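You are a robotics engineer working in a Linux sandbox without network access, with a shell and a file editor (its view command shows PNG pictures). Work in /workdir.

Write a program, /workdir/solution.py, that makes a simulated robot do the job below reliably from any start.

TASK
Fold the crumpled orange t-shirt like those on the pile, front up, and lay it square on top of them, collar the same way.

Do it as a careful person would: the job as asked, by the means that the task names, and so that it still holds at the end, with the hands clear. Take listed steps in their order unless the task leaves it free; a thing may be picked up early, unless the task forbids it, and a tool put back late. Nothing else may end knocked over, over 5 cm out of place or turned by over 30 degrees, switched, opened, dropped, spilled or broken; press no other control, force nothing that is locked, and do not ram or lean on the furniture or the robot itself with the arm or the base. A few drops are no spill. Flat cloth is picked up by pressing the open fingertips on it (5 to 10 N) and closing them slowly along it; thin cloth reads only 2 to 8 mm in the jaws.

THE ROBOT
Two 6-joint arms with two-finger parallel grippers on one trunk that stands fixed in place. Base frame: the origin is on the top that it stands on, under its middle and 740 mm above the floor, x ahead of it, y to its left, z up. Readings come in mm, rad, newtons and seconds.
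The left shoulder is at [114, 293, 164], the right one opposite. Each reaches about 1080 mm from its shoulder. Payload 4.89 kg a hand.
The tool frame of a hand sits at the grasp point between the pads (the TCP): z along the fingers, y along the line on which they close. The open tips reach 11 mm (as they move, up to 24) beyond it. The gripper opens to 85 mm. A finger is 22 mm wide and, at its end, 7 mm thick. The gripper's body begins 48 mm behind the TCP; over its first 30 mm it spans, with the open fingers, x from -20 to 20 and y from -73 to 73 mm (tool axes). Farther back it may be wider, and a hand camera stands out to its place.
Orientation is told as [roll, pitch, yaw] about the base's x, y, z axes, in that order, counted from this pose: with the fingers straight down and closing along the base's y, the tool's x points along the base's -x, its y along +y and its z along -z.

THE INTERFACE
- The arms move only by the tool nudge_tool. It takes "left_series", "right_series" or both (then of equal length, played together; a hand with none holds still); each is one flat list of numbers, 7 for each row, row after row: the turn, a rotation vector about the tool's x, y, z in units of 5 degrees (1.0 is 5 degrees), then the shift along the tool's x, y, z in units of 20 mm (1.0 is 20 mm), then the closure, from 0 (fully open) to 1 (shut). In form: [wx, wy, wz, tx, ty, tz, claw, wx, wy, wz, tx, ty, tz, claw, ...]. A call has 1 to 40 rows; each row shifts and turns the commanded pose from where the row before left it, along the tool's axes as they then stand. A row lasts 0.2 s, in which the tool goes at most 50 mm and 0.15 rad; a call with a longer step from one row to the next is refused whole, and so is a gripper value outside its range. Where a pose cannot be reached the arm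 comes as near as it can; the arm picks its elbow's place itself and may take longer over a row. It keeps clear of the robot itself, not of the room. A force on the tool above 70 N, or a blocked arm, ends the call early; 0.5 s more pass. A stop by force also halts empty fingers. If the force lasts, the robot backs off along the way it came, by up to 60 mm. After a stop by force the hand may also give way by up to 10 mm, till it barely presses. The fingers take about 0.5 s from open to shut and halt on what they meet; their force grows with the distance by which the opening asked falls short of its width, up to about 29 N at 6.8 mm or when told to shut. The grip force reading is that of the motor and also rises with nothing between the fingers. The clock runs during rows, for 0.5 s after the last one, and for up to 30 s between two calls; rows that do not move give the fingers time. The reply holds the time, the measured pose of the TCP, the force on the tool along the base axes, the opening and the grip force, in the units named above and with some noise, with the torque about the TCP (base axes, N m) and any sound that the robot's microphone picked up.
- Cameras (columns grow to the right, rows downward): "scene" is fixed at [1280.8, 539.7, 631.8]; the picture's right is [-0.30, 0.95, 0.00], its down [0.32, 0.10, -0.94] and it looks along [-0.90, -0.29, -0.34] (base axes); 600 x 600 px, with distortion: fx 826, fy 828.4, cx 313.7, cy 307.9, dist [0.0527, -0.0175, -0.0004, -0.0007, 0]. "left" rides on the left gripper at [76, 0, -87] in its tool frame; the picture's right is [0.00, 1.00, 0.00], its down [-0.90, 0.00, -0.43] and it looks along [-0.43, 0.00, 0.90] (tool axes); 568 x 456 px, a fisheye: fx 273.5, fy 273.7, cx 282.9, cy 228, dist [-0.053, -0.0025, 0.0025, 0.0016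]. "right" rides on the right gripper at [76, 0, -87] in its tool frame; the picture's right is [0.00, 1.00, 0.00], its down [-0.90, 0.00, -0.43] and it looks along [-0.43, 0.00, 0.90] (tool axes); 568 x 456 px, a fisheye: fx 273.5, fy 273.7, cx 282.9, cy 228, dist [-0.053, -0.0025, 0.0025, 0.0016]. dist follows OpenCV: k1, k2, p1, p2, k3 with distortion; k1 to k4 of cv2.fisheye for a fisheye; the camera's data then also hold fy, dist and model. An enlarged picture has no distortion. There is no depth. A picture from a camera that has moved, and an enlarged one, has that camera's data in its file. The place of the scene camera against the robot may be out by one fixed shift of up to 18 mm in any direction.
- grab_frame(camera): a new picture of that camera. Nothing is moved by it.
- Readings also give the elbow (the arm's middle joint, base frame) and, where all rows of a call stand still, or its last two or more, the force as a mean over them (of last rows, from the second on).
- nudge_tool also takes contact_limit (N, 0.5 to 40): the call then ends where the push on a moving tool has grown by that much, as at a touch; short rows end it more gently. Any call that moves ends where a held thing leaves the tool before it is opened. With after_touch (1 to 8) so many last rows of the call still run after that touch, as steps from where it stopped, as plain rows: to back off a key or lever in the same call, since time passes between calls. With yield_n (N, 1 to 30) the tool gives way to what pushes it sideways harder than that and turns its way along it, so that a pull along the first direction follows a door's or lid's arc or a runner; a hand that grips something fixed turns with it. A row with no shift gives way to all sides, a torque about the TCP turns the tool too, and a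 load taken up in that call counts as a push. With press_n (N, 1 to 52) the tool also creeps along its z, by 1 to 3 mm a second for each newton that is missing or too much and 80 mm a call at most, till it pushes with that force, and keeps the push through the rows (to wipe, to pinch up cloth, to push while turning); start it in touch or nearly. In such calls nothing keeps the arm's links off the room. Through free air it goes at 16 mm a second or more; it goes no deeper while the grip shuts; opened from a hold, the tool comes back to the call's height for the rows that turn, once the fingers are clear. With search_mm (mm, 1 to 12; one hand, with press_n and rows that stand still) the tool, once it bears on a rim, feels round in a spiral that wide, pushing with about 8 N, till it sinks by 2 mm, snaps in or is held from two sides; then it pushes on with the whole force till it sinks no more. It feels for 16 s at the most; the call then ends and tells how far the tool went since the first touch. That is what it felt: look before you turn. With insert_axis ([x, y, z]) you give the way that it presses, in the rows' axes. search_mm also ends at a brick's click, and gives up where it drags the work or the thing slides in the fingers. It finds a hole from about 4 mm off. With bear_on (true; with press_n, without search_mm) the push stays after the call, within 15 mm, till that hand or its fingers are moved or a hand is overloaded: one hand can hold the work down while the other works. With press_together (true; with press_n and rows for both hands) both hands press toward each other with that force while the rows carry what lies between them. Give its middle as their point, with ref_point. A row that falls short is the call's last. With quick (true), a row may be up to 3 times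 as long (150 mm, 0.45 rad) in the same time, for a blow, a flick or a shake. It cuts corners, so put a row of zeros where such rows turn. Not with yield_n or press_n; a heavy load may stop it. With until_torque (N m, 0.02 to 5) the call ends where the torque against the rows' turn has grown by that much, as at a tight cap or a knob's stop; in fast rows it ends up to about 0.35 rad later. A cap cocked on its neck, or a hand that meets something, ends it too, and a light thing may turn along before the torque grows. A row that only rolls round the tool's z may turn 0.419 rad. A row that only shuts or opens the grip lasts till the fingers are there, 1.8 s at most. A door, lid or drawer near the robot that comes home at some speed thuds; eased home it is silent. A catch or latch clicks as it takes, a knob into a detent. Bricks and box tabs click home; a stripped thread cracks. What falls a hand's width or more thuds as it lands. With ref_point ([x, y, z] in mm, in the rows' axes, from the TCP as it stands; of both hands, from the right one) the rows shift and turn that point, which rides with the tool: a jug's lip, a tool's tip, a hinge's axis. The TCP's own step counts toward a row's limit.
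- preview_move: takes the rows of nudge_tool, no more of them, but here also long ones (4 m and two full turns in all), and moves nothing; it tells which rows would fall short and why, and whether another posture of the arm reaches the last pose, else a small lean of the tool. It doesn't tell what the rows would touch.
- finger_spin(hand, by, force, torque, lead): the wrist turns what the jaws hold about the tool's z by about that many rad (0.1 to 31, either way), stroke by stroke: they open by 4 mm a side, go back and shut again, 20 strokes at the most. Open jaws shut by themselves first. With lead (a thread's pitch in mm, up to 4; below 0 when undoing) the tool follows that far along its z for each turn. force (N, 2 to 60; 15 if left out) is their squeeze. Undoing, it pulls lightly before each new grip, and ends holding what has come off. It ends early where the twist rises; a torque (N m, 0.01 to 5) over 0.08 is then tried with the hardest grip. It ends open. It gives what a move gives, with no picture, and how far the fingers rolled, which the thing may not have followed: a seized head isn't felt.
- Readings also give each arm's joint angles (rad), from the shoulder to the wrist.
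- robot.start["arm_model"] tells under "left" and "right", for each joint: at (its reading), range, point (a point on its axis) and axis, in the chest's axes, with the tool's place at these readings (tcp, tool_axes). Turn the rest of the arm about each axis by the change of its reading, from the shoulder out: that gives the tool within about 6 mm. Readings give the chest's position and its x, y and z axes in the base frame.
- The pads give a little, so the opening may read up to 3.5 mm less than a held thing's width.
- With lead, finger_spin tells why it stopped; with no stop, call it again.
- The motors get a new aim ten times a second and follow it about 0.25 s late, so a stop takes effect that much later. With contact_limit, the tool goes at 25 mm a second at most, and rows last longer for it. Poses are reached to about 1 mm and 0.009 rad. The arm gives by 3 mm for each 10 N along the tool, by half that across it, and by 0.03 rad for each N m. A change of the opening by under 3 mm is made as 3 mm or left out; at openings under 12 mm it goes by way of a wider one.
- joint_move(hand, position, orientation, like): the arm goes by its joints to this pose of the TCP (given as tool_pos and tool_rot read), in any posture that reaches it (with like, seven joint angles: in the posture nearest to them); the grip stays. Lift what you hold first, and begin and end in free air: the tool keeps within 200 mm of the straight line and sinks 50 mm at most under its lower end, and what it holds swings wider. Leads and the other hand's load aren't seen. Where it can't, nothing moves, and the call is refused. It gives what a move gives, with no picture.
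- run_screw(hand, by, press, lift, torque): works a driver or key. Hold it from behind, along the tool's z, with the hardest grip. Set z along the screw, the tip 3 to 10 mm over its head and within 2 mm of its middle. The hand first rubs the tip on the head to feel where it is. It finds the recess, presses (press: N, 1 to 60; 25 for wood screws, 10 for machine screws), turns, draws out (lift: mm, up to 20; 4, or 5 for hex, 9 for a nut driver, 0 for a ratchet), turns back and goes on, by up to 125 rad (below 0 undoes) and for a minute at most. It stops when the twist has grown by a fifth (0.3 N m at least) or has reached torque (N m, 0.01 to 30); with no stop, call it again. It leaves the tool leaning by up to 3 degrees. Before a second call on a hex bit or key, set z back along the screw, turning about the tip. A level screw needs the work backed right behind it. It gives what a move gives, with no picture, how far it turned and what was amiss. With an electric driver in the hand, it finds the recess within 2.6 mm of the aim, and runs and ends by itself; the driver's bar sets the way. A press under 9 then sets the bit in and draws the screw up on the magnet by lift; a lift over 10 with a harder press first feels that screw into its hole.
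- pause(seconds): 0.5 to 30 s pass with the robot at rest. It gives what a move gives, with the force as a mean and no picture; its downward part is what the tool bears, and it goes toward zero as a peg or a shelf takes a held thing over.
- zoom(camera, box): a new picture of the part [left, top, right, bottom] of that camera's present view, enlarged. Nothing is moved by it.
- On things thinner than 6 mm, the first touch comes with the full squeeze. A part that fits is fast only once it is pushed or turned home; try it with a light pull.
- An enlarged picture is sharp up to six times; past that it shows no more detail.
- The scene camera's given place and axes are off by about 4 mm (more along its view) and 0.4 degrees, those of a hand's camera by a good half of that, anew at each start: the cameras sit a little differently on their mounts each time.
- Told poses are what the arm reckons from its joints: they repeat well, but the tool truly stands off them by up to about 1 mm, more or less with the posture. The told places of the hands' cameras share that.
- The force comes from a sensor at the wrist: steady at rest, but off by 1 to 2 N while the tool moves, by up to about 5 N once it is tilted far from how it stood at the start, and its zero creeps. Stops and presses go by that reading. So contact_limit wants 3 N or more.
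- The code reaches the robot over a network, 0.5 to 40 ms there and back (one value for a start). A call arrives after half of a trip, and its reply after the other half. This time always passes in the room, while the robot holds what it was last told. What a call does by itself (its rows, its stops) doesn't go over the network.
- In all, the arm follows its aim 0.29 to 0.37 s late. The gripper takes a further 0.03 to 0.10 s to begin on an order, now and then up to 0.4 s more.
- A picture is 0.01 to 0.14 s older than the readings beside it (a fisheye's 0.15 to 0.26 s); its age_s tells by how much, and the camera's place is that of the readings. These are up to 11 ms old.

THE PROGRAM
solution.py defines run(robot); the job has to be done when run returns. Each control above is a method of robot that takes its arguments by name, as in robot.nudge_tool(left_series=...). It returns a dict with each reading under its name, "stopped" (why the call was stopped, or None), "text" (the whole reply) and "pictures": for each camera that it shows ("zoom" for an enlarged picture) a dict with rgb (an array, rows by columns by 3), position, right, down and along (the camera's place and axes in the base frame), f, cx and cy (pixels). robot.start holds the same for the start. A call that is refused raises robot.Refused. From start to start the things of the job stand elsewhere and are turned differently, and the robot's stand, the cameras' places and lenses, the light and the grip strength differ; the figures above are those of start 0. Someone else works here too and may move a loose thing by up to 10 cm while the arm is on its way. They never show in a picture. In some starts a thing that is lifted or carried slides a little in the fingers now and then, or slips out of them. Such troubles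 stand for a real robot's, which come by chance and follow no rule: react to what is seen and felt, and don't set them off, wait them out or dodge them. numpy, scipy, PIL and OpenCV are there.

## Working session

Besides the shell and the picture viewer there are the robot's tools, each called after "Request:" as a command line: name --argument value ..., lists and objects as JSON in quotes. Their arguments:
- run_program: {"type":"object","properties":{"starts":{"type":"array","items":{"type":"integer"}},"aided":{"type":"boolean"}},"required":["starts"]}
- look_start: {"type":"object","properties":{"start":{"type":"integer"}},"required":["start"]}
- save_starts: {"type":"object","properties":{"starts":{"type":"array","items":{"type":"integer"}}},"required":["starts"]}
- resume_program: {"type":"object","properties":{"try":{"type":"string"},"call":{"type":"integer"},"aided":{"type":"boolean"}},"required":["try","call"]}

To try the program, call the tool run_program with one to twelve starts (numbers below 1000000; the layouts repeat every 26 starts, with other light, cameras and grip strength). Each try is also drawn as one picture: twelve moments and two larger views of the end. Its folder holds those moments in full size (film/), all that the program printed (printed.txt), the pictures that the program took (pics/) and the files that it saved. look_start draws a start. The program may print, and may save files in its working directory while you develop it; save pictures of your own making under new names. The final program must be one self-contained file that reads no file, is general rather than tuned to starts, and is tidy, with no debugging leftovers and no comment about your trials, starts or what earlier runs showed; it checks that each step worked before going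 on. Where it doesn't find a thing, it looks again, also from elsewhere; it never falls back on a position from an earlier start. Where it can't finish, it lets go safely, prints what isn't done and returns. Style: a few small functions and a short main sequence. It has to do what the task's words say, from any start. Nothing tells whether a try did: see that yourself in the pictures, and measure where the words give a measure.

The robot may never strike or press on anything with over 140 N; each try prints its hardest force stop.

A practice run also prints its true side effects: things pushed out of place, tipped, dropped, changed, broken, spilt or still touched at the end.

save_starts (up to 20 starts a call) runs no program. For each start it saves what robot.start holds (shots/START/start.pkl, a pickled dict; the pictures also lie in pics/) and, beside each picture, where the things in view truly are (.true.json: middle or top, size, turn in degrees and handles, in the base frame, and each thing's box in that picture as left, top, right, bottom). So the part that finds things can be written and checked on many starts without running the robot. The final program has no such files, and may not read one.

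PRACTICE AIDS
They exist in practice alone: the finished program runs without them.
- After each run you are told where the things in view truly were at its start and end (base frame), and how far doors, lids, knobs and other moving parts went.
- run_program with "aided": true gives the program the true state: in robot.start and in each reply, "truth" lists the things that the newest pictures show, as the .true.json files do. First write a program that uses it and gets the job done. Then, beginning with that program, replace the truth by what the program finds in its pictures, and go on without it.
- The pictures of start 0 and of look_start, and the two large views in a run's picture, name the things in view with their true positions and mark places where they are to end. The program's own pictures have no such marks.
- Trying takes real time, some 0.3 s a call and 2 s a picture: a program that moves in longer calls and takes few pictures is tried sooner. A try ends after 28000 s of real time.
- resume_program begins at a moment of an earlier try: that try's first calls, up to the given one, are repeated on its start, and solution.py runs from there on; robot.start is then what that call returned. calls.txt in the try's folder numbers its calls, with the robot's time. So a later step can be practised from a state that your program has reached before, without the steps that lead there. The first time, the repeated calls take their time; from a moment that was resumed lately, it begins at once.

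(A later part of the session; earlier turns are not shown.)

```bash
cd /workdir && cat src/c_move.py src/d_hands.py
```

```text
# ---------------------------------------------------------------- motion

Goal = namedtuple("Goal", "position axes opening", defaults=(None, None, None))
Leg = namedtuple("Leg", "goals step by_joints eased rows", defaults=(48, False, False, 1))


def flight(goals, step=90, eased=False):
    """A fast leg through free air, along the joints."""
    return Leg(goals, step, by_joints=True, eased=eased)


def rest(seconds):
    return Leg({}, rows=round(seconds / 0.2))


def poses_between(hand, a, b, fractions, by_joints):
    t = fractions[:, None]
    if by_joints:
        qa, qb = joints_for(hand, a.position, a.axes), joints_for(hand, b.position, b.axes)
        require(not np.isnan([qa, qb]).any(), "a place is out of reach")
        points, axes = skeleton(hand, qa + (qb - qa) * t)
        return points[:, -1], axes
    whole_turn = Rot.from_matrix(a.axes.T @ b.axes).as_rotvec()
    return a.position + (b.position - a.position) * t, a.axes @ Rot.from_rotvec(whole_turn * t).as_matrix()


def timing(leg, starts, ends):
    """How much of a leg is done after each of its rows."""
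    rows = leg.rows
    for hand in starts:
        points, axes = poses_between(hand, starts[hand], ends[hand], np.linspace(0, 1, 11), leg.by_joints)
        turns = Rot.from_matrix(axes[:-1].transpose(0, 2, 1) @ axes[1:]).magnitude()
        rows = max(rows, 10 * norm(np.diff(points, axis=0)).max() / leg.step, 10 * turns.max() / 0.33)
    count = np.arange(1, np.ceil(rows - 1e-6) + 1 + 2 * leg.eased)
    speed = np.minimum(np.minimum(count, count[::-1]), 3 if leg.eased else 1)
    return np.cumsum(speed) / speed.sum()


def series_for(start, path):
    rows = []
    for a, b in zip([start] + path, path):
        rotation = Rot.from_matrix(a.axes.T @ b.axes).as_rotvec(degrees=True)
        rows.append([*rotation / 5, *a.axes.T @ (b.position - a.position) / 20, np.clip(1 - b.opening / OPEN, 0, 1)])
    return np.array(rows)


class Arms:
    """The two arms; every path is checked against the arm model before it is run."""

    def __init__(self, robot):
        self.robot, self.state = robot, robot.start
        self.opening = dict.fromkeys(HANDS, OPEN)
        self.bounds = [-255, 660]

    def position(self, hand):
        return vec(*self.state[hand + "_tool_pos"])

    def axes(self, hand):
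        return Rot.from_euler("xyz", self.state[hand + "_tool_rot"]).as_matrix() @ FINGERS_DOWN

    def pose(self, hand):
        return Goal(self.position(hand), self.axes(hand), self.opening[hand])

    def joints(self, hand):
        return joints_for(hand, self.position(hand), self.axes(hand))

    def force(self, hand):
        return vec(*self.state[hand + "_contact_force"])

    def holds(self, hand):
        return self.opening[hand] == SHUT and 0.9 < self.state[hand + "_width"] < 32

    def span(self):
        return norm(self.position("left") - self.position("right"))

    def look(self, hand):
        return View(self.robot.grab_frame(camera=hand)["pictures"][hand])

    def room(self, hand, points, axes, alone=False):
        points = np.reshape(points, (-1, 3))
        joints = {hand: joints_for(hand, points, [axes] * len(points)), OTHER[hand]: self.joints(OTHER[hand])}
        apart = np.inf if alone else np.nan_to_num(clearance_between(joints["left"], joints["right"])).min()
        return min(clearance(hand, joints[hand], self.bounds).min(), apart)

    def roomiest(self, hand, points, options, enough=25, alone=False):
        """The first of the tool's orientations that leaves enough room at all points, or else the best."""
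        rooms = []
        for axes in options:
            rooms.append(self.room(hand, points, axes, alone))
            if rooms[-1] >= enough:
                break
        return options[np.argmax(rooms)]

    def choose(self, points, options, enough=20, reach=0):
        """The tools' orientations, the earliest among their options, that leave room with the TCPs short of the points by a reach."""
        fits = {hand: [(None, self.joints(hand), enough)] for hand in HANDS}
        for hand in points:
            places, axes = np.reshape(points[hand], (-1, 3)), np.array(options[hand])[:, None]
            joints = joints_for(hand, places - reach * axes[..., 2], axes.repeat(len(places), 1))
            rooms = np.minimum(clearance(hand, joints, self.bounds).reshape(len(axes), -1).min(1), enough)
            fits[hand] = [fit for fit in zip(options[hand], joints.reshape(len(axes), -1, 6), rooms) if fit[2] >= min(3, rooms.max())][:60]
        best, most = None, -np.inf
        for i, j in sorted(np.ndindex(len(fits["left"]), len(fits["right"])), key=sum):
            (left, q_left, room_left), (right, q_right, room_right) = fits["left"][i], fits["right"][j]
            if min(room_left, room_right) > most:
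                room = min(room_left, room_right, np.nan_to_num(clearance_between(q_left, q_right), nan=-999).min())
                best, most = (dict(left=left, right=right), room) if room > most else (best, most)
        return {hand: best[hand] for hand in points}

    def fitted(self, goals):
        """The goals with the tools leaned just enough to leave room."""
        leans = sorted(product(range(-40, 41, 10), repeat=2), key=norm)
        options = {hand: [tilted(goal.axes, lean, norm(lean)) for lean in leans] for hand, goal in goals.items()}
        axes = self.choose({hand: goal.position for hand, goal in goals.items()}, options, 15)
        return {hand: goal._replace(axes=axes[hand]) for hand, goal in goals.items()}

    def paths(self, legs):
        hands = [hand for hand in HANDS if any(hand in leg.goals for leg in legs)]
        starts, paths = {hand: self.pose(hand) for hand in hands}, {hand: [] for hand in hands}
        for leg in legs:
            ends = {hand: Goal(*[old if new is None else new for old, new in zip(start, leg.goals.get(hand, start))])
                    for hand, start in starts.items()}
            fractions = timing(leg, starts, ends)
            for hand, (a, b) in zip(hands, zip(starts.values(), ends.values())):
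                openings = np.round(a.opening + (b.opening - a.opening) * fractions, 2)
                paths[hand] += map(Goal, *poses_between(hand, a, b, fractions, leg.by_joints), openings)
            starts = ends
        return paths

    def is_clear(self, paths, least):
        joints = {hand: self.joints(hand) for hand in HANDS}
        apart = clearance_between(*joints.values())[0]
        for hand, path in paths.items():
            now = clearance(hand, joints[hand], self.bounds)[0]
            joints[hand] = joints_for(hand, [pose.position for pose in path], [pose.axes for pose in path])
            if clearance(hand, joints[hand], self.bounds).min() < min(least / 3, now - 3):
                return False
        return clearance_between(*joints.values()).min() > min(least, apart - 3)

    def can(self, *legs):
        try:
            return self.is_clear(self.paths(legs), 0)
        except Setback:
            return False

    def move(self, *legs, **options):
        paths = self.paths(legs)
        require(self.is_clear(paths, -25), "an arm has no room for a move")
        for first in range(0, max(map(len, paths.values())), 40):
            self.play({hand: path[first:first + 40] for hand, path in paths.items()}, options)

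    def travel(self, goals, *then, eased=False):
        """Goes to the goals by the first route that is clear, and on through further legs."""
        rise = Leg({hand: Goal(self.position(hand) + 150 * EZ) for hand in goals})
        halfway = {hand: Goal((self.position(hand) + goal.position) / 2, poses_between(hand, self.pose(hand), goal, vec(0.5), True)[1][0])
                   for hand, goal in goals.items()}
        routes = [[flight(goals, eased=eased)], [Leg(goals, 70)], [flight(halfway), flight(goals)]]
        routes += [[flight({hand: goals[hand]}) for hand in order] for order in permutations(goals)]
        short = {hand: goal._replace(position=goal.position - 120 * goal.axes[:, 2]) for hand, goal in goals.items()}
        routes += [[flight({hand: short[hand]}) for hand in order] + [Leg(goals)] for order in permutations(goals)]
        routes += [[rise] + route for route in routes]
        self.move(*next((route for route in routes if self.can(*route)), routes[0]), *then)

    def play(self, paths, options):
        series = {hand + "_series": series_for(self.pose(hand), path) for hand, path in paths.items()}
        if any(norm(rows[:, :3]).max() > 1.7 or norm(rows[:, 3:6]).max() > 2.47 for rows in series.values()):
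            options = dict(options, quick=True)
        try:
            self.state = self.robot.nudge_tool(**{name: rows.ravel().tolist() for name, rows in series.items()}, **options)
        except self.robot.Refused as refusal:
            self.state = self.robot.pause(seconds=0.5)
            raise Setback(f"a move was refused: {refusal}") from None
        self.opening.update({hand: path[-1].opening for hand, path in paths.items()})
        if "contact_limit" not in options:
            require(not self.state["stopped"], f"a move was stopped: {self.state['stopped']}")
            require(all(norm(self.position(hand) - path[-1].position) < 25 for hand, path in paths.items()), "an arm fell short")


# ---------------------------------------------------------------- handling cloth

def outward(hand, point):
    """The level direction in which the arm stretches to reach a point."""
    offset = at(point, 0) * mirror(hand) - at(SHOULDER, 0)
    angle = np.arctan2(offset[1], offset[0]) - np.arcsin(min(1, WRIST_OFFSET / norm(offset)))
    return vec(np.cos(angle), np.sin(angle), 0) * mirror(hand)


def reaching(hand, point, rise, swing, spin=0):
    """The tool's axes with the fingers raised from straight down toward where the arm stretches, and swung outward."""
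    out = outward(hand, point)
    return turn(EZ, swing * SIDE[hand]) @ tilted(turn(EZ, spin * SIDE[hand]) @ tool_axes(-EZ, -out), out, rise)


def tip_reach(opening):
    return 24 - 57.15 * (1 - np.sqrt(1 - ((opening / 2 - 5) / 57.15) ** 2))


def tips_at(point, axes, opening, height):
    """The goal that has the fingertips at a height over a point of the bench."""
    return Goal(at(point, height + 11 * abs(axes[2, 0])) - axes[:, 2] * tip_reach(opening), axes, opening)


def pinch_options(camera_side):
    """The tool's axes that set both fingertips down alike, the most upright first."""
    upright = tool_axes(-EZ, at(camera_side, 0))
    return [tilted(upright, camera_side, angle) for angle in (0, 10, -10, 20, -20, 30, -30, 40, -40)]


def column(point, low=25, high=130):
    return [at(point, low), at(point, high)]


def pinch(arms, points, options, opening=45, floor=0):
    """Presses the open fingertips on the cloth at each hand's point and shuts them slowly."""
    axes = arms.choose({hand: column(point, np.min(floor) + 10, 130) for hand, point in points.items()}, options, reach=tip_reach(opening))

    def level(width, heights, sway=0):
        return {hand: tips_at(points[hand] + sway * axes[hand][:2, 0], axes[hand], width, height)
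                for hand, height in zip(points, np.broadcast_to(floor + heights, len(points)))}

    arms.travel(level(opening, 125 - floor), Leg(level(opening, 25), 55), Leg(level(opening, 5), 12))
    heights = 5 + np.clip([(arms.force(hand)[2] - 7) * 0.4 - 1 for hand in points], -4.5, 8)
    with suppress(Setback):
        arms.move(*[Leg(level(width, heights, 0.8 * (-1) ** row)) for row, width in enumerate(np.linspace(opening, SHUT, 6))])
        if any(arms.state[hand + "_width"] > 9 for hand in points):
            arms.move(Leg(level(SHUT, heights)))
    if not all(map(arms.holds, points)):
        release(arms, points)
        raise Miss("the fingers did not catch the cloth")


def insistent(step):
    """Has a step that missed begun again, looking included, up to three times in all."""
    @wraps(step)
    def repeated(*arguments):
        for _ in range(2):
            with suppress(Miss):
                return step(*arguments)
        return step(*arguments)
    return repeated


def release(arms, hands, opening=40, retreat=45, rise=10):
    """Opens the fingers and draws them back."""
    def back(distance, height):
        return {hand: Goal(arms.position(hand) - distance * arms.axes(hand)[:, 2] + height * EZ, arms.axes(hand), opening)
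                for hand in hands}

    arms.move(Leg(back(3, 0), rows=3), Leg(back(6, 0)), Leg(arms.fitted(back(retreat, rise)), 25),
              Leg(arms.fitted(back(60, rise + 30))))


def stretch(arms, most):
    """Draws the hands apart until the cloth between them is taut."""
    direction = unit(arms.position("left") - arms.position("right"))
    goals = {hand: Goal(arms.position(hand) + SIDE[hand] * direction * most / 2) for hand in HANDS}
    arms.move(Leg(goals, step=4), contact_limit=3.5)
    require(all(map(arms.holds, HANDS)), "the shirt slipped out of a hand")
    return arms.span()


def held_out(arms, x, z, span, lean=0, toe=0, slant=0, y=0):
    """Goals that hold a line of the shirt along y. The fingers lean toward the robot and toe in toward each other."""
    half = vec(0, np.sqrt(span ** 2 - slant ** 2), slant) / 2
    changes = sorted(product(range(-32, 33, 8), repeat=2), key=norm)
    goals = {}
    for hand, side in SIDE.items():
        point = vec(x, y, z + abs(slant) / 2) + side * half
        options = [tilted(tilted(tool_axes(-EZ, side * EY), -side * EY, toe + a), -EX, lean + b) for a, b in changes]
        goals[hand] = Goal(point, arms.roomiest(hand, point, options, 15, alone=True))
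    return goals


def overhead(hand, x=380, y=190, z=430, lean=15):
    return Goal(vec(x, SIDE[hand] * y, z), tilted(FINGERS_DOWN, -EX, lean), OPEN)


def stand_aside(arms, hand):
    arms.travel({hand: overhead(hand, x=450, y=500, z=420, lean=0)})


def look_down(arms, hands=HANDS, **where):
    arms.travel({hand: overhead(hand, **where) for hand in hands}, rest(0.4))
    return [arms.look(hand) for hand in hands]


def find_shirt(arms, height=8, hands=HANDS, **where):
    for place in (where, dict(x=430, y=240, z=470, lean=5)):
        for patch in patches(look_down(arms, hands, **place), height, 560):
            if abs(patch.centre[1]) < 460:
                return patch
    raise Setback("the shirt is not in sight")


def find_pile(arms, hands, near, height):
    x, y = max(near[0] + 140, 340), abs(near[1])
    for place in (dict(x=x, y=y, z=440, lean=15), dict(x=min(x + 60, 520), y=y - 60, z=520, lean=8)):
        piles = [patch for view in look_down(arms, hands, **place) for patch in patches([view], height)
                 if abs(patch.centre[1]) > 480 and patch.whole]
        if piles:
            return max(piles, key=lambda patch: len(patch.stripes))
    raise Setback("the pile is not in sight")


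def pile_hand(pile):
    return "left" if pile.centre[1] > 0 else "right"


def look_at_pile(arms, pile, height):
    return find_pile(arms, [pile_hand(pile)], pile.centre, height)
```

```bash
cd /workdir && cat src/e_unfold.py src/f_fold.py
```

```text
# ---------------------------------------------------------------- unfolding

HANG_HEIGHT, TIP_HEIGHT = 1020, 300
DIAGONAL = 705


@dataclass
class Bench:
    edge: float  # the x up to which the shirt is laid out
    walled: bool  # whether the top runs on beyond that, to a wall
    pile: Rectangle
    home: np.ndarray = None  # where the pile lay before it was slid


def survey(arms):
    arms.move(Leg({hand: overhead(hand) for hand in HANDS}, 80))
    edge = bench_edge(look_down(arms) + look_down(arms, x=440, y=300, z=380, lean=20))
    arms.bounds = [arms.bounds[0], 900] if edge else [-550, arms.bounds[1]]
    pile = folded_shape(find_pile(arms, HANDS, vec(280, 700), PILE_HEIGHT - 6))
    return Bench(edge or 430, edge is None, pile)


def loose_tip(arms, shirt, edge):
    """A hand and a spot for the tip of cloth that sticks out farthest within reach."""
    reach = norm(shirt.outline - shirt.centre)
    peaks = np.flatnonzero(reach == ndi.maximum_filter1d(reach, 21, mode="wrap"))
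    for tip, hand in product(shirt.outline[peaks[np.argsort(-reach[peaks])]], ("right", "left")):
        if not -150 < SIDE[hand] * tip[1] < 490:
            continue
        out = unit(tip - shirt.points[norm(shirt.points - tip) < 90].mean(0))
        point = shirt.points[norm(shirt.points - tip) < 50].mean(0)
        options = pinch_options(out) + pinch_options(-out)
        if point[0] < edge - 15 and any(arms.room(hand, column(point), axes, alone=True) > 12 for axes in options):
            return hand, point, options
    raise Setback("no edge of the shirt is within reach")


@insistent
def pick_up(arms, bench):
    """Pinches a loose tip of the shirt, or its chest if it lies on the pile, and tells which hand has it."""
    try:
        hand, point, options = loose_tip(arms, find_shirt(arms), bench.edge)
        floor = 0
    except Setback:
        hand, point = pile_hand(bench.pile), look_at_pile(arms, bench.pile, PILE_HEIGHT).centre + 70 * bench.pile.collar
        options, floor = pinch_options(vec(-1, 0)), PILE_HEIGHT + 6
    stand_aside(arms, OTHER[hand])
    pinch(arms, {hand: point}, {hand: options}, 60, floor)
    return hand


def watch_pose(hand, axis, bearing):
    """The free hand's pose that has its camera level and aimed at a vertical line."""
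    direction = at(heading(-SIDE[hand] * bearing), 0)
    axes = tool_axes(direction - 0.45 * EZ, -EZ)
    return Goal(at(axis, TIP_HEIGHT) - 350 * direction - axes @ CAMERA_MOUNT, axes, OPEN)


def hang(arms, hand, edge):
    """Lifts the shirt until it hangs free and still."""
    point = vec(np.clip(edge - 70, 290, 320), SIDE[hand] * 165, HANG_HEIGHT)
    if arms.position(hand)[2] < 170:
        arms.move(Leg(arms.fitted({hand: Goal(at(arms.position(hand), 180), arms.axes(hand))})))
    goal = Goal(point, reaching(hand, point, 95, 20, 150 * np.sign(arms.joints(hand)[0, 5])))
    arms.travel({hand: goal}, eased=True)
    arms.travel({OTHER[hand]: watch_pose(OTHER[hand], point, 126)}, rest(1))
    require(arms.holds(hand), "the shirt slipped out of the hand")


@insistent
def take_lowest_corner(arms, hand):
    top, views = arms.position(OTHER[hand]), []
    for bearing in (126, 98):
        arms.travel({hand: watch_pose(hand, top, bearing)}, rest(0.2))
        views.append(arms.look(hand))
    point = lowest_corner(views, top)
    options = [reaching(hand, point, rise, swing) for rise in (95, 85, 70, 55, 40) for swing in (0, 15, -15)]
    axes = max(options, key=lambda a: min(arms.room(hand, np.linspace(point, point - 110 * a[:, 2] - 45 * EZ, 4), a), 35))
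    ready = {hand: Goal(point - 110 * axes[:, 2] - 45 * EZ, axes, OPEN)}
    arms.travel(ready, rest(0.4))
    with suppress(Setback):
        point = lowest_corner(views + [arms.look(hand)], top)
        arms.move(Leg({hand: Goal(point - 30 * axes[:, 2] - 45 * EZ)}, 40), Leg({hand: Goal(point)}, 30))
        arms.move(Leg({hand: Goal(point + 3 * EZ, None, SHUT)}), Leg({hand: Goal(point + 9 * EZ)}, rows=2))
        if arms.state[hand + "_width"] > 9:
            arms.move(Leg({hand: Goal()}, rows=2))
    if not arms.holds(hand):
        arms.move(Leg(ready))
        raise Miss("the fingers did not catch the hanging corner")


def keep_one_hold(arms, keeper="right"):
    """Leaves the shirt to one hand, if any holds it, and tells which."""
    for hand in (keeper, OTHER[keeper]):
        if arms.holds(hand):
            release(arms, [OTHER[hand]])
            stand_aside(arms, OTHER[hand])
            return hand
    return None


def put_down(arms):
    """Lowers the shirt onto the bench, if a hand still holds it, and takes the hand away."""
    hand = keep_one_hold(arms)
    if hand:
        arms.travel({hand: held_out(arms, 300, 620, 500, 10, 15)[hand]})
        arms.move(*[Leg({hand: held_out(arms, x, z, span, 30)[hand]}) for x, z, span in ((200, 640, 200), (190, 400, 0), (200, 150, 0))])
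        release(arms, [hand], OPEN)
        stand_aside(arms, hand)


def spread_diagonal(arms, holder, edge):
    """Takes the lowest corner, hand after hand, until two opposite ones are held; tells the hand that it last hung from."""
    for _ in range(4):
        hang(arms, holder, edge)
        take_lowest_corner(arms, OTHER[holder])
        span = arms.span()
        arms.travel(held_out(arms, 300, 620, span - 100, 10, 15), Leg(held_out(arms, 300, 620, span + 10, 10, 15)))
        if stretch(arms, 110) > DIAGONAL:
            return holder
        holder = keep_one_hold(arms, OTHER[holder])
    raise Setback("the shirt does not come untangled")


def take_diagonal(arms, bench):
    """Gets the shirt by two opposite corners, or else puts it down for a fresh hold."""
    holder = keep_one_hold(arms) or pick_up(arms, bench)
    try:
        return spread_diagonal(arms, holder, bench.edge)
    except Setback:
        put_down(arms)
        raise


def lay_yoke(arms, hand, edge):
    """Lays the shoulders down, and the hand lets go of its sleeve; the other keeps the hem's corner up."""
    span = arms.span() - 4
    slope = dict(span=span, toe=15, slant=-0.45 * span * SIDE[hand], y=50 * SIDE[hand])
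    near, far = np.interp(edge, [315, 365], [136, 160]), np.interp(edge, [315, 365, 465], [255, 315, 365])
    down = held_out(arms, far, 50, **slope)
    slack = arms.fitted({hand: down[hand]._replace(position=down[hand].position - 55 * SIDE[hand] * EY - 10 * EX)})
    arms.move(Leg(held_out(arms, near, 300, lean=40, **slope)), rest(0.4),
              Leg(held_out(arms, (2 * near + far) / 3, 217, lean=34, **slope), 37), Leg(down, 37), Leg(slack, 35))
    release(arms, [hand])


@insistent
def take_shoulder(arms, hand):
    """Takes the shoulder on the side whose hem the other hand holds."""
    side, shirt = SIDE[hand], find_shirt(arms, 5, [hand], x=340, y=130, z=400)
    neck, bearing, misfit = find_neck(shirt, side * np.arange(138, 172, 2), side * np.arange(0, 180, 4))
    require(misfit < 7 and abs(bearing) <= 160 and neck[0] < arms.position(OTHER[hand])[0] - 40 and -30 < side * neck[1] < 170,
            "the shoulders do not lie open")
    point = neck + rotated(vec(-66, side * 214), bearing)
    pinch(arms, {hand: point}, {hand: pinch_options(heading(bearing + 15 * side))})
    arms.move(Leg(arms.fitted({hand: Goal(at(point, 440) + 110 * side * EY, arms.axes(hand))})))


def lift_side(arms, span):
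    """Lifts the shirt by the line between the hands, and tells that line's length."""
    arms.move(Leg({hand: Goal(at(arms.position(hand), max(200, arms.position(hand)[2]))) for hand in HANDS}),
              flight(held_out(arms, 330, 610, span, 0, 10), 70))
    span = stretch(arms, max(710 - span, 80)) - 3
    require(540 < span < 685, "the shirt is not held by its shoulder and its hem")
    return span


def lay_open(arms, bench, span, shortfall):
    """Lays the shirt toward the robot, so that its free side lies flat; it hangs a shortfall less than its whole width."""
    def leg(x, z, lean=0, toe=0, step=48):
        return Leg(held_out(arms, x, z - shortfall, span, lean, toe), step)

    if bench.walled:
        start = [leg(bench.edge + 100, 600, -15), leg(bench.edge, 460, 5, step=35)]
    else:
        start = [leg(bench.edge + 70, 560, -15), leg(bench.edge + 60, 410)]
    arms.move(*start, leg(175, np.interp(bench.edge, [315, 365, 410, 465], [390, 355, 305, 245]), 58, -20, 35),
              Leg(held_out(arms, 175, 150, span - 20, 58, -20), 45), Leg(held_out(arms, 200, 65, span - 25, 55, -15), 45))
    release(arms, HANDS)


# ---------------------------------------------------------------- folding

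SHIRT_LENGTH, STRIPE_LENGTH, NECK_WIDTH = 670, 300, 150
INNER_CREASE = 120
# The side folds roll open a little later on; the taper keeps the hem's half hidden under the front.
ROLL_OUT, TAPER = 10, 14


def line_end(shirt, through, direction):
    return end_of(shirt.points, through, direction, 3) - 21 * direction


def side_line(shirt, collar_hand):
    """The ends of a line just inside the side that lies flat."""
    hem = shirt.points[np.argmax(shirt.points @ [1, -SIDE[collar_hand]])]
    body = shirt.points[shirt.points[:, 0] < hem[0] + 40]
    corners = {collar_hand: body[np.argmax(body @ [1, SIDE[collar_hand] / 2])], OTHER[collar_hand]: hem}
    ends = {hand: line_end(shirt, corners[hand] - vec(30, 0), vec(0, side)) for hand, side in SIDE.items()}
    require(shirt.area > 120000 and norm(ends["left"] - ends["right"]) > 430, "the shirt does not lie open")
    return ends


def fold_line(shirt, collar_hand, width):
    """The ends of the outer lengthwise fold, which lies square to the stripes; None unless the front is up and flat."""
    if len(shirt.stripes) < 600:
        return None
    stripes = shirt.stripes[shirt.stripes[:, 0] > shirt.stripes[:, 0].max() - 150]
    along = square_to(stripes, vec(0, 1))
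    out, down = -left_of(along), -SIDE[collar_hand] * along
    through = out * (np.percentile(stripes @ out, 99) + 3 - (STRIPE_LENGTH - width) / 2) + along * (stripes @ along).mean()
    hem = end_of(shirt.points, through + 10 * out, down, 3) - end_of(shirt.points, through - 60 * out, down, 3)
    down = -SIDE[collar_hand] * unit(along + left_of(unit(hem)))
    shoulder = shirt.points[abs((shirt.points - through) @ out + (width - NECK_WIDTH) / 2) < 25]
    neck_tip = shoulder[np.argsort(shoulder @ down)[:8]].mean(0)
    ends = {collar_hand: line_end(shirt, neck_tip + out * (width - NECK_WIDTH) / 2, -down),
            OTHER[collar_hand]: line_end(shirt, through - out * TAPER / 2, down)}
    return ends if norm(ends["left"] - ends["right"]) > 565 else None


@insistent
def take_side(arms, collar_hand, width):
    """Pinches both ends of the first fold, or else of the free side, and tells whether it was the fold."""
    shirt = find_shirt(arms, 5)
    fold = fold_line(shirt, collar_hand, width)
    ends = fold or side_line(shirt, collar_hand)
    pinch(arms, ends, {hand: pinch_options(unit(ends[hand] - ends[OTHER[hand]])) for hand in HANDS})
    return fold is not None


def turn_front_up(arms, collar_hand, bench, width):
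    """Turns the shirt over from side to side until it is held by its first fold, front up."""
    span = lift_side(arms, 440)
    for shortfall in (0, 50, 30, 30):
        lay_open(arms, bench, span, shortfall)
        at_fold = take_side(arms, collar_hand, width)
        span = lift_side(arms, arms.span() + 15)
        if at_fold:
            return
    raise Setback("the shirt's front does not show")


def fold_sides(arms, collar_hand, edge, width):
    """Lays the hanging shirt down in a zigzag, with both sides under it."""
    span, inner, hem_hand = arms.span() - 3, np.clip(edge - width, 100, INNER_CREASE), OTHER[collar_hand]

    def leg(x, z, lean, toe, step=35):
        return Leg(held_out(arms, inner + x, width - TAPER + z, span, lean, toe, TAPER * SIDE[collar_hand]), step)

    down = held_out(arms, inner + width, 32, span, 40)
    down[hem_hand] = down[hem_hand]._replace(position=down[hem_hand].position - TAPER * EX)
    arms.move(leg(270, 270, 0, 0, 48), leg(120, 120, 35, -10), leg(0, 0, 60, -15), leg(100, -80, 45, -10), Leg(down, 35))
    release(arms, HANDS)


def checked_shape(patch, length, width):
    shape = folded_shape(patch)
    require(abs(shape.length - length) < 0.08 * length and abs(shape.width - width) < 27
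            and patch.area > 0.82 * shape.length * shape.width, "a fold did not come out square")
    return shape


@insistent
def take_cross_fold(arms, collar_hand, edge, pile):
    """Pinches both ends of the cross fold, and tells the direction toward the collar."""
    strip = find_shirt(arms, 15)
    shape = checked_shape(strip, SHIRT_LENGTH, pile.width - ROLL_OUT - TAPER / 2)
    along = shape.collar * np.sign(shape.collar[1])
    up, out = SIDE[collar_hand] * along, -left_of(along)
    middle = shape.centre + up * (shape.length / 2 - pile.length)
    # A slight slant of the fold keeps the hem's half from peeping out at the outer side.
    out = unit(out + up * (0.023 - 0.37 * square_to(strip.stripes, up) @ out))
    ends = {hand: end_of(strip.points, middle, way) - 30 * way for hand, way in ((collar_hand, out), (OTHER[collar_hand], -out))}
    ends[collar_hand][0] = min(ends[collar_hand][0], edge - 12)
    pinch(arms, ends, dict.fromkeys(HANDS, pinch_options(-out)))
    return up


def fold_half(arms, up):
    """Rolls the cross fold up over the collar and back, which lays the hem's half under the front."""
    start = {hand: arms.pose(hand) for hand in HANDS}

    def leg(ahead, z, lean, step):
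        return Leg(arms.fitted({hand: Goal(at(pose.position[:2] + (ahead - 105) * up, z), tilted(pose.axes, up, lean))
                                for hand, pose in start.items()}), step)

    arms.move(leg(45, 130, 0, 38), leg(260, 177, -5, 45), leg(400, 316, 10, 45), leg(180, 261, 25, 85), leg(70, 140, 20, 55),
              leg(10, 36, 0, 40), leg(-5, 34, 0, 25))
    release(arms, HANDS)
```

```bash
cd /workdir && cat src/g_stack.py; cat dev/hooks.py dev/exp.py dev/build.sh
```

```text
# ---------------------------------------------------------------- stacking

PILE_HEIGHT = 39
STRIPES_MIDDLE, STRIPES_DEPTH = 256, 87
NEAREST, REACH, CLEAR_OF_FOOT = 204, 1088, 680
CARRY_SPAN, PULL_SPAN = 190, 232
# The folded shirt is carried by a pleat, with a flap left free at the collar, and let go near the pile's brink.
PLEAT, FLAP, BRINK = 84, 80, 28
# The cross fold is pinched a bite inside its crease, and flops on a little when it is let go.
BITE, FLOP = 13, 18


def sides_of(shape, pile):
    """For each hand, the direction toward the side of the folded shirt that it carries."""
    return {hand: side * np.sign(pile.collar[0]) * left_of(shape.collar) for hand, side in SIDE.items()}


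def stretched_options(pile, tilts, toes, facing=1):
    """The tool's axes for the arm that reaches across to the pile."""
    ways = [heading(SIDE[pile_hand(pile)] * (90 + toe)) for toe in toes]
    return [tilted(tool_axes(-EZ, at(facing * way, 0)), way, tilt) for way in ways for tilt in tilts]


def reach_range(y, span):
    """The least and the most x at which the hands, a span apart, can work on a pile that lies at a y."""
    across = abs(y) - span / 2 - SHOULDER[1]
    return np.interp(abs(y), [674, 724], [228, 208]), SHOULDER[0] + np.sqrt(max(0, REACH ** 2 - across ** 2))


def within_reach(pile, place, lines, span):
    """The nearest place for the pile where both hands reach the lines that far from its middle toward its collar."""
    x, y = place
    for offset in np.multiply(lines, pile.collar[0]):
        x = np.clip(x + offset, *reach_range(y, span)) - offset
    return vec(x, y)


def push_pile(arms, pile, place, height):
    """Pushes the pile from a height up along its length, with the sides of the open fingers; tells where it should be now."""
    hand, across = pile_hand(pile), left_of(pile.collar)
    ahead, aside = [pile.collar, across] @ (place - pile.centre)
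    if abs(ahead) < 22:
        return pile.centre
    way = np.sign(ahead) * pile.collar
    course = way + np.clip(aside / abs(ahead), -0.14, 0.14) * across
    touch = pile.centre - (pile.length / 2 + 14) * course
    touch[1] = SIDE[hand] * max(abs(touch[1]), CLEAR_OF_FOOT if touch[0] < 150 else 0)
    start, end = touch - 45 * way, touch + abs(ahead) * course
    options = pinch_options(-way)[:3] + pinch_options(way)[:3]
    axes = arms.choose({hand: [*map(column, np.linspace(start, end, 7))]}, {hand: options})[hand]

    def tips(point, z):
        return {hand: tips_at(point, axes, OPEN, z)}

    arms.travel(tips(start, 160), Leg(tips(start, 60)), Leg(tips(start, height), 26), Leg(tips(end, height), 20),
                Leg(tips(end - 15 * way, height + 8)), Leg(tips(end - 15 * way, 150)))
    return pile.centre + abs(ahead) * course


def pile_under(top, pile):
    """The pile's rectangle, told from the end of it that always shows."""
    back, across = -pile.collar, left_of(pile.collar)
    inside = end_of(top.points, pile.centre, back, 60) - 35 * back
    middle = (end_of(top.points, inside, across) + end_of(top.points, inside, -across)) / 2
    left, right = (end_of(top.points, middle + offset * across, back) for offset in (100, -100))
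    collar = left_of(unit(right - left))
    require(collar @ pile.collar > 0.98, "the pile's end does not show")
    return pile._replace(centre=(left + right) / 2 + pile.length / 2 * collar, collar=collar)


@insistent
def slide_pile(arms, bench, place, height=4):
    expected = bench.pile._replace(centre=push_pile(arms, bench.pile, place, height))
    bench.pile = pile_under(look_at_pile(arms, expected, PILE_HEIGHT), expected)
    if norm(bench.pile.centre - expected.centre) > 32:
        raise Miss("the pile did not slide to its place")


def draw_pile_near(arms, bench):
    """Slides the pile to where both hands reach its collar, as far as the bench bears it."""
    if bench.home is None:
        bench.pile = folded_shape(look_at_pile(arms, bench.pile, PILE_HEIGHT - 6))
        bench.home = bench.pile.centre
    pile = bench.pile
    lines = FLOP - pile.length / 2, pile.length / 2 - BRINK
    x, y = within_reach(pile, vec(pile.centre[0], np.clip(pile.centre[1], -712, 712)), lines, CARRY_SPAN)
    borne = min(x, bench.edge - 90)
    slide_pile(arms, bench, vec(borne, y))
    if x - borne > 55:
        slide_pile(arms, bench, vec(borne + 45, y), PILE_HEIGHT - 15)


@insistent
def take_packet(arms, pile):
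    """Pinches all layers at both sides of the chest; tells the shirt's rectangle and each side's length below the stripes."""
    packet = find_shirt(arms, 10)
    shape = checked_shape(packet, pile.length, pile.width)
    middle = shape.centre + (shape.length / 2 - FLAP - PLEAT / 2) * shape.collar
    sides, points, tails = sides_of(shape, pile), {}, {}
    for hand, side in sides.items():
        points[hand] = end_of(packet.points, middle, side) - (38 - 5 * side[0]) * side
        line = shape.centre + 110 * side
        stripes = packet.stripes[abs((packet.stripes - line) @ side) < 20]
        require(len(stripes) > 30, "the stripes do not run across the folded shirt")
        tails[hand] = (stripes.mean(0) - end_of(packet.points, line, -shape.collar)) @ shape.collar - STRIPES_DEPTH / 2
    inward = min(sides.values(), key=lambda side: side[0])
    pinch(arms, points, dict.fromkeys(HANDS, pinch_options(inward)), PLEAT, 5)
    return shape, tails


def carried(arms, pile, facing, span, middle, z, collar, pitch=0):
    """Goals that hold the folded shirt level. The fingers lean toward its collar, and toe in where an arm has to stretch."""
    sides, near = sides_of(pile._replace(collar=collar), pile), pile_hand(pile)
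    tips = {hand: at(middle + side * span / 2, z) for hand, side in sides.items()}
    upright, *leaning = pinch_options(facing * sides[near])
    options = dict.fromkeys(HANDS, [tilted(upright, collar, pitch + more) for more in (0, 15, -15, 30)] + [upright, *leaning])
    options[OTHER[near]] = options[near] + stretched_options(pile, [70], range(-10, 61, 2), facing)
    axes = arms.choose(tips, options, 14, tip_reach(SHUT))
    return {hand: Goal(tips[hand] - tip_reach(SHUT) * axes[hand][:, 2], axes[hand]) for hand in HANDS}


def let_go_over_pile(arms, pile):
    """Lets go, and brings the arm that reached across back to its own side."""
    release(arms, HANDS, 60, 20, 40)
    hand = OTHER[pile_hand(pile)]
    arms.travel({hand: overhead(hand, x=450, y=0)})


def lay_on_pile(arms, shape, pile):
    """Carries the hanging shirt over the pile and lays it down with its collar hanging over the pile's."""
    tips = [(arms.position(hand) + tip_reach(SHUT) * arms.axes(hand)[:, 2])[:2] for hand in HANDS]
    grip, span, drop = np.mean(tips, 0), norm(tips[0] - tips[1]) - 3, shape.length - FLAP - PLEAT
    last = pile.centre + (pile.length / 2 - BRINK) * pile.collar
    last[0] = max(last[0], NEAREST)
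    last += 5 * left_of(shape.collar)[0] * left_of(pile.collar) + 6 * sides_of(pile, pile)[pile_hand(pile)]
    hold = partial(carried, arms, pile, -np.sign(sides_of(shape, pile)[pile_hand(pile)][0]), span)

    def over_pile(short, z, step):
        return flight(hold(last - short * pile.collar, PILE_HEIGHT + z, pile.collar, 40 - short / 4), step)

    arms.move(Leg(hold(grip - 35 * shape.collar, 115, shape.collar), 35),
              Leg(hold(grip - 110 * shape.collar, drop + 70, shape.collar), 45))
    arms.move(Leg(hold(vec(370, 0.15 * last[1]), drop + 100, unit(shape.collar + pile.collar)), 50),
              Leg(hold(vec(440, 0.45 * last[1]), drop + 100, pile.collar), 60),
              flight(hold(vec(420, 0.8 * last[1]), drop + 100, pile.collar), 60), over_pile(160, drop + 35, 35), rest(0.6))
    require(all(map(arms.holds, HANDS)), "the shirt slipped out of a hand")
    arms.move(over_pile(110, drop - 35, 35), over_pile(55, 115, 35), over_pile(20, 100, 30), over_pile(0, 88, 25),
              over_pile(0, 42, 25))
    let_go_over_pile(arms, pile)


def upper_stripes(stripes, pile):
    """Leaves out the stripes of the shirt below."""
    require(len(stripes) > 30, "the shirt's stripes do not show on the pile")
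    return stripes[stripes @ pile.collar > (stripes @ pile.collar).max() - STRIPES_DEPTH - 30]


@insistent
def pull_straight(arms, pile, tails):
    """Draws the cross fold to the pile's end, which brings the collar up and takes out the pleat."""
    near, sides, back = pile_hand(pile), sides_of(pile, pile), -pile.collar
    stripes = upper_stripes(look_at_pile(arms, pile, PILE_HEIGHT + 6).stripes, pile)
    middle = pile.centre + np.percentile((stripes - pile.centre) @ sides[near], [2, 98]).mean() * sides[near]
    starts = {hand: end_of(stripes, middle + PULL_SPAN / 2 * side, back) + (tails[hand] - BITE) * back
              for hand, side in sides.items()}
    ends = {hand: pile.centre + PULL_SPAN / 2 * side + (pile.length / 2 - FLOP) * back for hand, side in sides.items()}
    stretch_out = ends[OTHER[near]] - (SHOULDER * mirror(OTHER[near]))[:2]
    ends[OTHER[near]] -= max(norm(stretch_out) - REACH + 8, 0) * unit(stretch_out)
    options = {near: pinch_options(-sides[near]),
               OTHER[near]: stretched_options(pile, (50, 60, 70), sorted(range(-9, 61, 3), key=abs))}
    pinch(arms, starts, options, 50, PILE_HEIGHT + vec(*[4 if hand == near else 1 for hand in starts]))
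    options[near] += [tilted(axes, -EX, lean) for axes in options[near] for lean in (20, 40, 55)]

    def leg(part, height, step):
        points = {hand: at(starts[hand] + part * (ends[hand] - starts[hand]), PILE_HEIGHT + height) for hand in HANDS}
        alike = {hand: sorted(options[hand], key=lambda axes: -np.sum(axes * arms.axes(hand))) for hand in HANDS}
        axes = arms.choose(points, alike, 10, tip_reach(SHUT))
        return Leg({hand: tips_at(points[hand], axes[hand], SHUT, points[hand][2]) for hand in HANDS}, step)

    arms.move(leg(0.15, 22, 20), leg(0.5, 22, 20), leg(0.88, 22, 20), leg(1, 10, 12))
    let_go_over_pile(arms, pile)


def lies_square(arms, pile):
    """Tells whether the shirt's outline and stripes lie where the pile's do."""
    top = look_at_pile(arms, pile, PILE_HEIGHT + 14)
    frame = np.column_stack([pile.collar, left_of(pile.collar)])
    overhang = abs((top.outline - pile.centre) @ frame) - vec(pile.length, pile.width) / 2
    stripes = np.percentile((upper_stripes(top.stripes, pile) - pile.centre) @ frame, [1, 99], axis=0).mean(0)
    return max(overhang.max(), *abs(stripes - vec(pile.length / 2 - STRIPES_MIDDLE, 0))) < 24


def pat_smooth(arms, bench):
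    """Presses the shoulders and the cross fold flat with the fingertips, where the bench backs them."""
    pile, hand = bench.pile, pile_hand(bench.pile)
    spots = np.array([[0.33, 0.34], [0.33, -0.34], [-0.42, -0.38], [-0.42, 0], [-0.42, 0.38]])
    spots = pile.centre + spots @ [pile.length * pile.collar, pile.width * left_of(pile.collar)]
    spots[:, 0] = np.minimum(spots[:, 0], np.inf if bench.walled else bench.edge - 5)
    options = pinch_options(vec(-1, 0)) + pinch_options(vec(1, 0))
    axes = arms.choose({hand: [column(spot, 60) for spot in spots]}, {hand: options})[hand]

    def tips(spot, height):
        return {hand: tips_at(spot, axes, 40, PILE_HEIGHT + height)}

    pats = [leg for spot in spots for leg in (Leg(tips(spot, 60)), Leg(tips(spot, 9), 26), rest(0.2), Leg(tips(spot, 60), 60))]
    arms.travel(tips(spots[0], 90), *pats)


def stack(arms, bench):
    draw_pile_near(arms, bench)
    shape, tails = take_packet(arms, bench.pile)
    lay_on_pile(arms, shape, bench.pile)
    slide_pile(arms, bench, within_reach(bench.pile, bench.home, (50, FLOP - bench.pile.length / 2), PULL_SPAN))
    for _ in range(2):
        with suppress(Miss):
            pull_straight(arms, bench.pile, tails)
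        if lies_square(arms, bench.pile):
            with suppress(Setback):
                pat_smooth(arms, bench)
            return
    raise Setback("the shirt does not lie square on the pile")


# ---------------------------------------------------------------- the job

ATTEMPTS, LAST_START = 8, 400


def fold_and_stack(arms, bench):
    width = bench.pile.width - ROLL_OUT
    collar_hand = take_diagonal(arms, bench)
    lay_yoke(arms, collar_hand, bench.edge)
    take_shoulder(arms, collar_hand)
    turn_front_up(arms, collar_hand, bench, width)
    fold_sides(arms, collar_hand, bench.edge, width + 3)
    fold_half(arms, take_cross_fold(arms, collar_hand, bench.edge, bench.pile))
    stack(arms, bench)


def persevere(arms, bench):
    """Begins the folding anew after each setback, and tells whether it came to its end."""
    for _ in range(ATTEMPTS):
        try:
            fold_and_stack(arms, bench)
            return True
        except Setback as trouble:
            print("Setback:", trouble)
            if arms.state["time"] > LAST_START:
                break
    return False


def clear_up(arms, bench):
    """Puts down what is still held and slides the pile back to where it lay, which leaves the hands clear."""
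    put_down(arms)
    if bench.home is not None:
        slide_pile(arms, bench, bench.home)


def run(robot):
    arms = Arms(robot)
    try:
        bench = survey(arms)
        stacked = persevere(arms, bench)
        clear_up(arms, bench)
        require(stacked, "the shirt does not lie neatly folded on the pile")
        print("The shirt lies folded on the pile.")
    except Setback as trouble:
        print("Not done:", trouble)
        with suppress(Setback):
            arms.move(Leg(dict.fromkeys(HANDS, Goal(opening=OPEN)), rows=3))


# ================================================================ development hooks
import os, re, time, pickle, traceback, functools
np.set_printoptions(suppress=True, precision=1, linewidth=200)
def _log(*a):
    with open('log.txt', 'a') as f: print(*a, file=f)
class _Spy:
    def __init__(s, robot):
        s.r = robot; s.start = robot.start; s.Refused = robot.Refused; s.n = 0; s.calls = 0; s.t0 = time.time(); s.stage = ''
        if 'left_tool_pos' not in s.start: s.start = s.pause(seconds=0.5)
        s.st = s.start
    def truth(s, d):
        return next((t for t in d.get('truth', []) if t['name'] == 'orange t-shirt'), None)
    def note(s, tag, st, hands=HANDS):
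        s.st = st; s.calls += 1
        extra = [l[:170] for l in st['text'].split('\n') if not l.startswith(('time', 'left_', 'right_', 'chest', 'left joints allow', 'right joints allow', 'stop', 'hardest'))]
        _log(f"  #{s.calls} {tag} t={st['time']} r={time.time()-s.t0:.0f}", *[f"{h[0].upper()}{np.round(st[h+'_tool_pos']).astype(int)} F{np.array(st[h+'_contact_force'])} w{st[h+'_width']}" for h in hands], (st['stopped'] or '')[:90], *extra)
        return st
    def nudge_tool(s, **a):
        hands = [h for h in HANDS if h + '_series' in a]
        st = s.note(f"mv{len(a[hands[0]+'_series'])//7}", s.r.nudge_tool(**a), hands)
        if s.stage in FILM and len(a[hands[0]+'_series']) > 56: s.grab_frame('scene')
        return st
    def pause(s, **a): return s.note('pause', s.r.pause(**a))
    def joint_move(s, **a): return s.note('jm', s.r.joint_move(**a))
    def keep(s, r, key, name):
        s.calls += 1
        d = dict(r['pictures'][key]); t = d['truth'] = s.truth(r); d['things'] = r.get('truth')
        d['tcp'] = {h: (np.array(s.st[h + '_tool_pos']), np.array(s.st[h + '_tool_rot'])) for h in HANDS}
        pickle.dump(d, open(f'p{s.n:02d}_{name}_{s.stage}.pkl', 'wb'))
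        _log(f'  #{s.calls} p{s.n:02d} {name}', *([np.array(t['own_corners'] + [t['neck']]).astype(int).tolist(), t['top_z']] if t and name != 'right' else [])); s.n += 1
        return r
    def grab_frame(s, camera): return s.keep(s.r.grab_frame(camera=camera), camera, camera)
    def zoom(s, **a): return s.keep(s.r.zoom(**a), 'zoom', 'zoom')
def _trace(name, stage):
    f = globals().get(name)
    if f is None: return
    @functools.wraps(f)
    def g(*a, **k):
        if stage: _log('==', name); _spy.stage = name
        r = f(*a, **k)
        if r is not None: _log(' ', name, '->', re.sub(r'\s+', ' ', re.sub(r'np\.float\d+|array', '', re.sub(r'(\.\d)\d+', r'\1', str(r))))[:200])
        return r
    globals()[name] = g
_is_clear = Arms.is_clear
def _why(self, paths, least):
    ok = _is_clear(self, paths, least)
    if ok and least < 0:
        Q = {h: joints_for(h, [p.position for p in paths[h]], [p.axes for p in paths[h]]) if h in paths else self.joints(h) for h in HANDS}; g = clearance_between(*Q.values())
        if g.min() < 10: _log('  tight', round(g.min()), f'{g.argmin() + 1}/{len(g)}')
    if not ok:
        Q = {h: self.joints(h) for h in HANDS}; self.why = []
        for h, path in paths.items():
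            Q[h] = joints_for(h, [p.position for p in path], [p.axes for p in path])
            m = {k: np.nan_to_num(v, nan=-999) for k, v in margins(h, Q[h], self.bounds).items()}; k = min(m, key=lambda k: m[k].min()); i = m[k].argmin()
            self.why.append((h, k, round(m[k][i]), f'{i}/{len(path)}', path[i].position, Q[h][i]))
        self.why.append(('between', clearance_between(*Q.values()).min())); _spy.why = self.why
    return ok
Arms.is_clear = _why
_require = require
def require(condition, trouble):
    if not condition: _log('  !!', trouble, *(getattr(_spy, 'why', []) if 'no room' in trouble else []))
    _require(condition, trouble)
FILM = ()
_run = run
def run(robot):
    global _spy
    _spy = _Spy(robot)
    for n in STAGES: _trace(n, True)
    for n in TRACED: _trace(n, False)
    try: experiment(_spy, int(re.findall(r'start(\d+)', os.getcwd())[0]))
    except Exception: _log(traceback.format_exc()[-700:])
    _log('END', _spy.st['time'])
STAGES = 'survey pick_up spread_diagonal lay_yoke take_shoulder lay_open take_side fold_sides take_cross_fold fold_half take_packet lay_on_pile inspect draw_pile_near push_pile pull_straight lies_square clear_up pat_smooth put_down finish'.split()
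TRACED = 'lowest_corner stretch side_line fold_line folded_shape bench_edge find_neck pile_under'.split()
FILM = ()
def corners_of(shape):
    return shape.centre + np.array([[1, 1], [1, -1], [-1, -1], [-1, 1]]) @ [shape.collar * shape.length / 2, left_of(shape.collar) * shape.width / 2]
def _zoom(arms, cam, v, pts):
    P = v.project(np.array(pts, float)); lo, hi = P.min(0), P.max(0); c, r = (lo + hi) / 2, (hi - lo).max() / 2
    size = np.array(v.rgb.shape[1::-1]) - 1; r = min(r, size.min() / 2); c = np.clip(c, r, size - r)
    try: arms.robot.zoom(camera=cam, box=[int(x) for x in [*(c - r), *(c + r)]])
    except Exception as e: _log('zoom', e)
def inspect(arms, pile, scene=True):
    hand = pile_hand(pile)
    arms.travel({hand: overhead(hand, x=max(pile.centre[0] + 190, 380), y=abs(pile.centre[1]), z=400, lean=25)}, rest(0.4))
    _zoom(arms, hand, arms.look(hand), lifted(pile.centre + 1.15 * (corners_of(pile) - pile.centre), 50))
    box = lifted(pile.centre + 1.1 * (corners_of(pile) - pile.centre), 50)
    if scene:
        _zoom(arms, OTHER[hand], arms.look(OTHER[hand]), box)
def watch(arms, pile):
    other = OTHER[pile_hand(pile)]; s = -SIDE[other]
    for p in [(520, 330, 250), (450, 200, 300), (400, 150, 300), (400, 0, 300)][2 * (s < 0):]:
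        p = vec(*p) * [1, s, 1]; d = unit(pile.centre - 40 * pile.collar - p[:2])
        axes = tilted(tool_axes(-EZ, at(d, 0)), d, 75)
        if arms.can(flight({other: Goal(p, axes, OPEN)})): arms.move(flight({other: Goal(p, axes, OPEN)})); break
    else: _log('no watch pose')
def finish(arms, bench):
    pile = bench.pile
    if bench.home is None: return
    watch(arms, pile); inspect(arms, pile); look_at_pile(arms, pile, 45)
    look_down(arms, [pile_hand(pile)], x=max(pile.centre[0] + 70, 250), y=abs(pile.centre[1]), z=400, lean=10)
_clear = clear_up
def clear_up(arms, bench):
    try: _clear(arms, bench)
    finally: finish(arms, bench)
def fail_once(name):
    f = globals()[name]
    def g(*a, **k):
        globals()[name] = f; require(False, 'forced before ' + name)
    globals()[name] = g
FORCED = {}
def experiment(robot, k):
    global LAST_START
    if 'FORCE' in os.environ: fail_once(os.environ['FORCE']); LAST_START = 0
    if k in FORCED: fail_once(FORCED[k])
    _run(robot)
#!/bin/bash
cd /workdir; cat src/[a-z]_*.py > dev/main.py; cat dev/main.py dev/hooks.py dev/exp.py > solution.py
```

```bash
cd /workdir && cat dev/judge2.py; cat dev/stages.py; cat dev/pics.py; ls runs | tail -14; ls runs/028_start105; cat runs/028_start105/printed.txt | head -40; nproc
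```

```text
"""judge2.py run start:x,y,yaw ... : the last view of the pile in the true pile's frame"""
import sys; sys.path.insert(0,'/workdir/dev')
from judge import *; from pics import load
ims=[]
for a in sys.argv[2:]:
    k,p=a.split(':'); F=sorted(glob.glob(f'/workdir/runs/{sys.argv[1]}_start{k}/pics/*_[lr]*.png'))
    ims.append(judge(k,[View(load(F[-1]))],[float(x) for x in p.split(',')]))
sheet(ims)
"""stages.py run starts : packet, laid, pulled and final views of a tidy run, in the measured frames"""
import sys; sys.path.insert(0,'/workdir/dev')
from judge import *; from pics import load
np.set_printoptions(suppress=True,precision=1,linewidth=200)
def warp(w,S,z,name):
    F=np.array([-S.collar,-left_of(S.collar)]); u,v=np.meshgrid(np.arange(-270,211.,1.25),np.arange(-190,191.,1.25),indexing='ij'); P=lifted(S.centre+np.dstack([u,v])@F,z)
    im=np.dstack([w.sample(w.rgb[...,k],P) for k in (2,1,0)]).astype(np.uint8).copy()
    cv2.rectangle(im,(40,76),(264,356),(255,0,0)); cv2.putText(im,name,(3,14),0,.45,(0,255,255),1); return im
def top(v,z): return max([p for p in patches([v],z) if abs(p.centre[1])>480],key=lambda p:len(p.stripes))
def chain(run,k):
    F=sorted(glob.glob(f'/workdir/runs/{run}_start{k}/pics/*_[lr]*.png')); N=[int(os.path.basename(f)[:3]) for f in F]
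    i=max(i for i in range(len(F)-1) if 'left' in F[i] and 'right' in F[i+1] and N[i+1]==N[i]+1)
    return [View(load(f)) for f in F[i-1:]]
if __name__=='__main__':
  cols=[]
  for k in sys.argv[2:]:
    V=chain(sys.argv[1],k); t=top(V[0],39); A=folded_shape(top(V[0],33))._replace(length=352); A=pile_under(t,A)
    pk=folded_shape(patches(V[1:3],10,560)[0]); t=top(V[3],39)
    B=pile_under(t,A._replace(centre=t.centre-25*A.collar)); t=top(V[-1],39); C=pile_under(t,B._replace(centre=t.centre))
    d=lambda S:f'{S.centre.round()} {bearing_of(S.collar)%360:.1f}'
    print(k,'near',d(A),'packet',d(pk),f'{pk.length:.0f}x{pk.width:.0f}','back',d(B),'end',d(C),len(V))
    cols.append(np.vstack([warp(V[2],pk,15,k+' packet'),warp(V[4],B,52,'laid'),warp(V[5],B,52,'pulled'),warp(V[-1],C,52,'end')]))
  cv2.imwrite('/workdir/view/b.png',np.hstack(cols))
"""pics.py runglob first-last[:hand] cols size : sheet of a tidy run's pictures"""
import sys,glob,json,cv2,numpy as np,os
def load(f):
    d=json.load(open(f[:-4]+'.json')); d['rgb']=cv2.imread(f)[:,:,::-1].copy(); return d
def sheet(F,cols,S,crop=300):
    ims=[]
    for f in F:
        im=cv2.imread(f)[:crop]; k=S/im.shape[1]; im=cv2.resize(im,None,fx=k,fy=k,interpolation=cv2.INTER_AREA)
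        cv2.putText(im,f.split('start')[-1].replace('/pics/',' ')[:-4],(4,14),0,0.5,(0,255,255),1); ims.append(im)
    while len(ims)%cols: ims.append(ims[0]*0)
    cv2.imwrite('/workdir/view/a.png',np.vstack([np.hstack(ims[i:i+cols]) for i in range(0,len(ims),cols)]))
if __name__=='__main__':
    F=[]
    for spec in sys.argv[3:]:
        run,rng,*hand=spec.split(':'); a,b=map(int,rng.split('-'))
        for f in sorted(glob.glob(f'/workdir/runs/{run}/pics/*_[lr]*.png')):
            n=int(os.path.basename(f)[:3]); d=json.load(open(f[:-4]+'.json')); down=d['along'][2]<-.7
            twin=os.path.exists(f.replace(f'{n:03d}_right',f'{n-1:03d}_left')) and 'right' in f
            if a<=n<=b and not twin and (hand or down): F.append(f)
    sheet(F,int(sys.argv[1]),int(sys.argv[2]))
027_start92
027_start97
028_start104
028_start105
028_start107
028_start110
028_start114
028_start115
028_start118
028_start120
028_start123
028_start124
028_start126
028_start127
calls.txt
film
film.png
pics
printed.txt
solution.py
The shirt lies folded on the pile.
2
```

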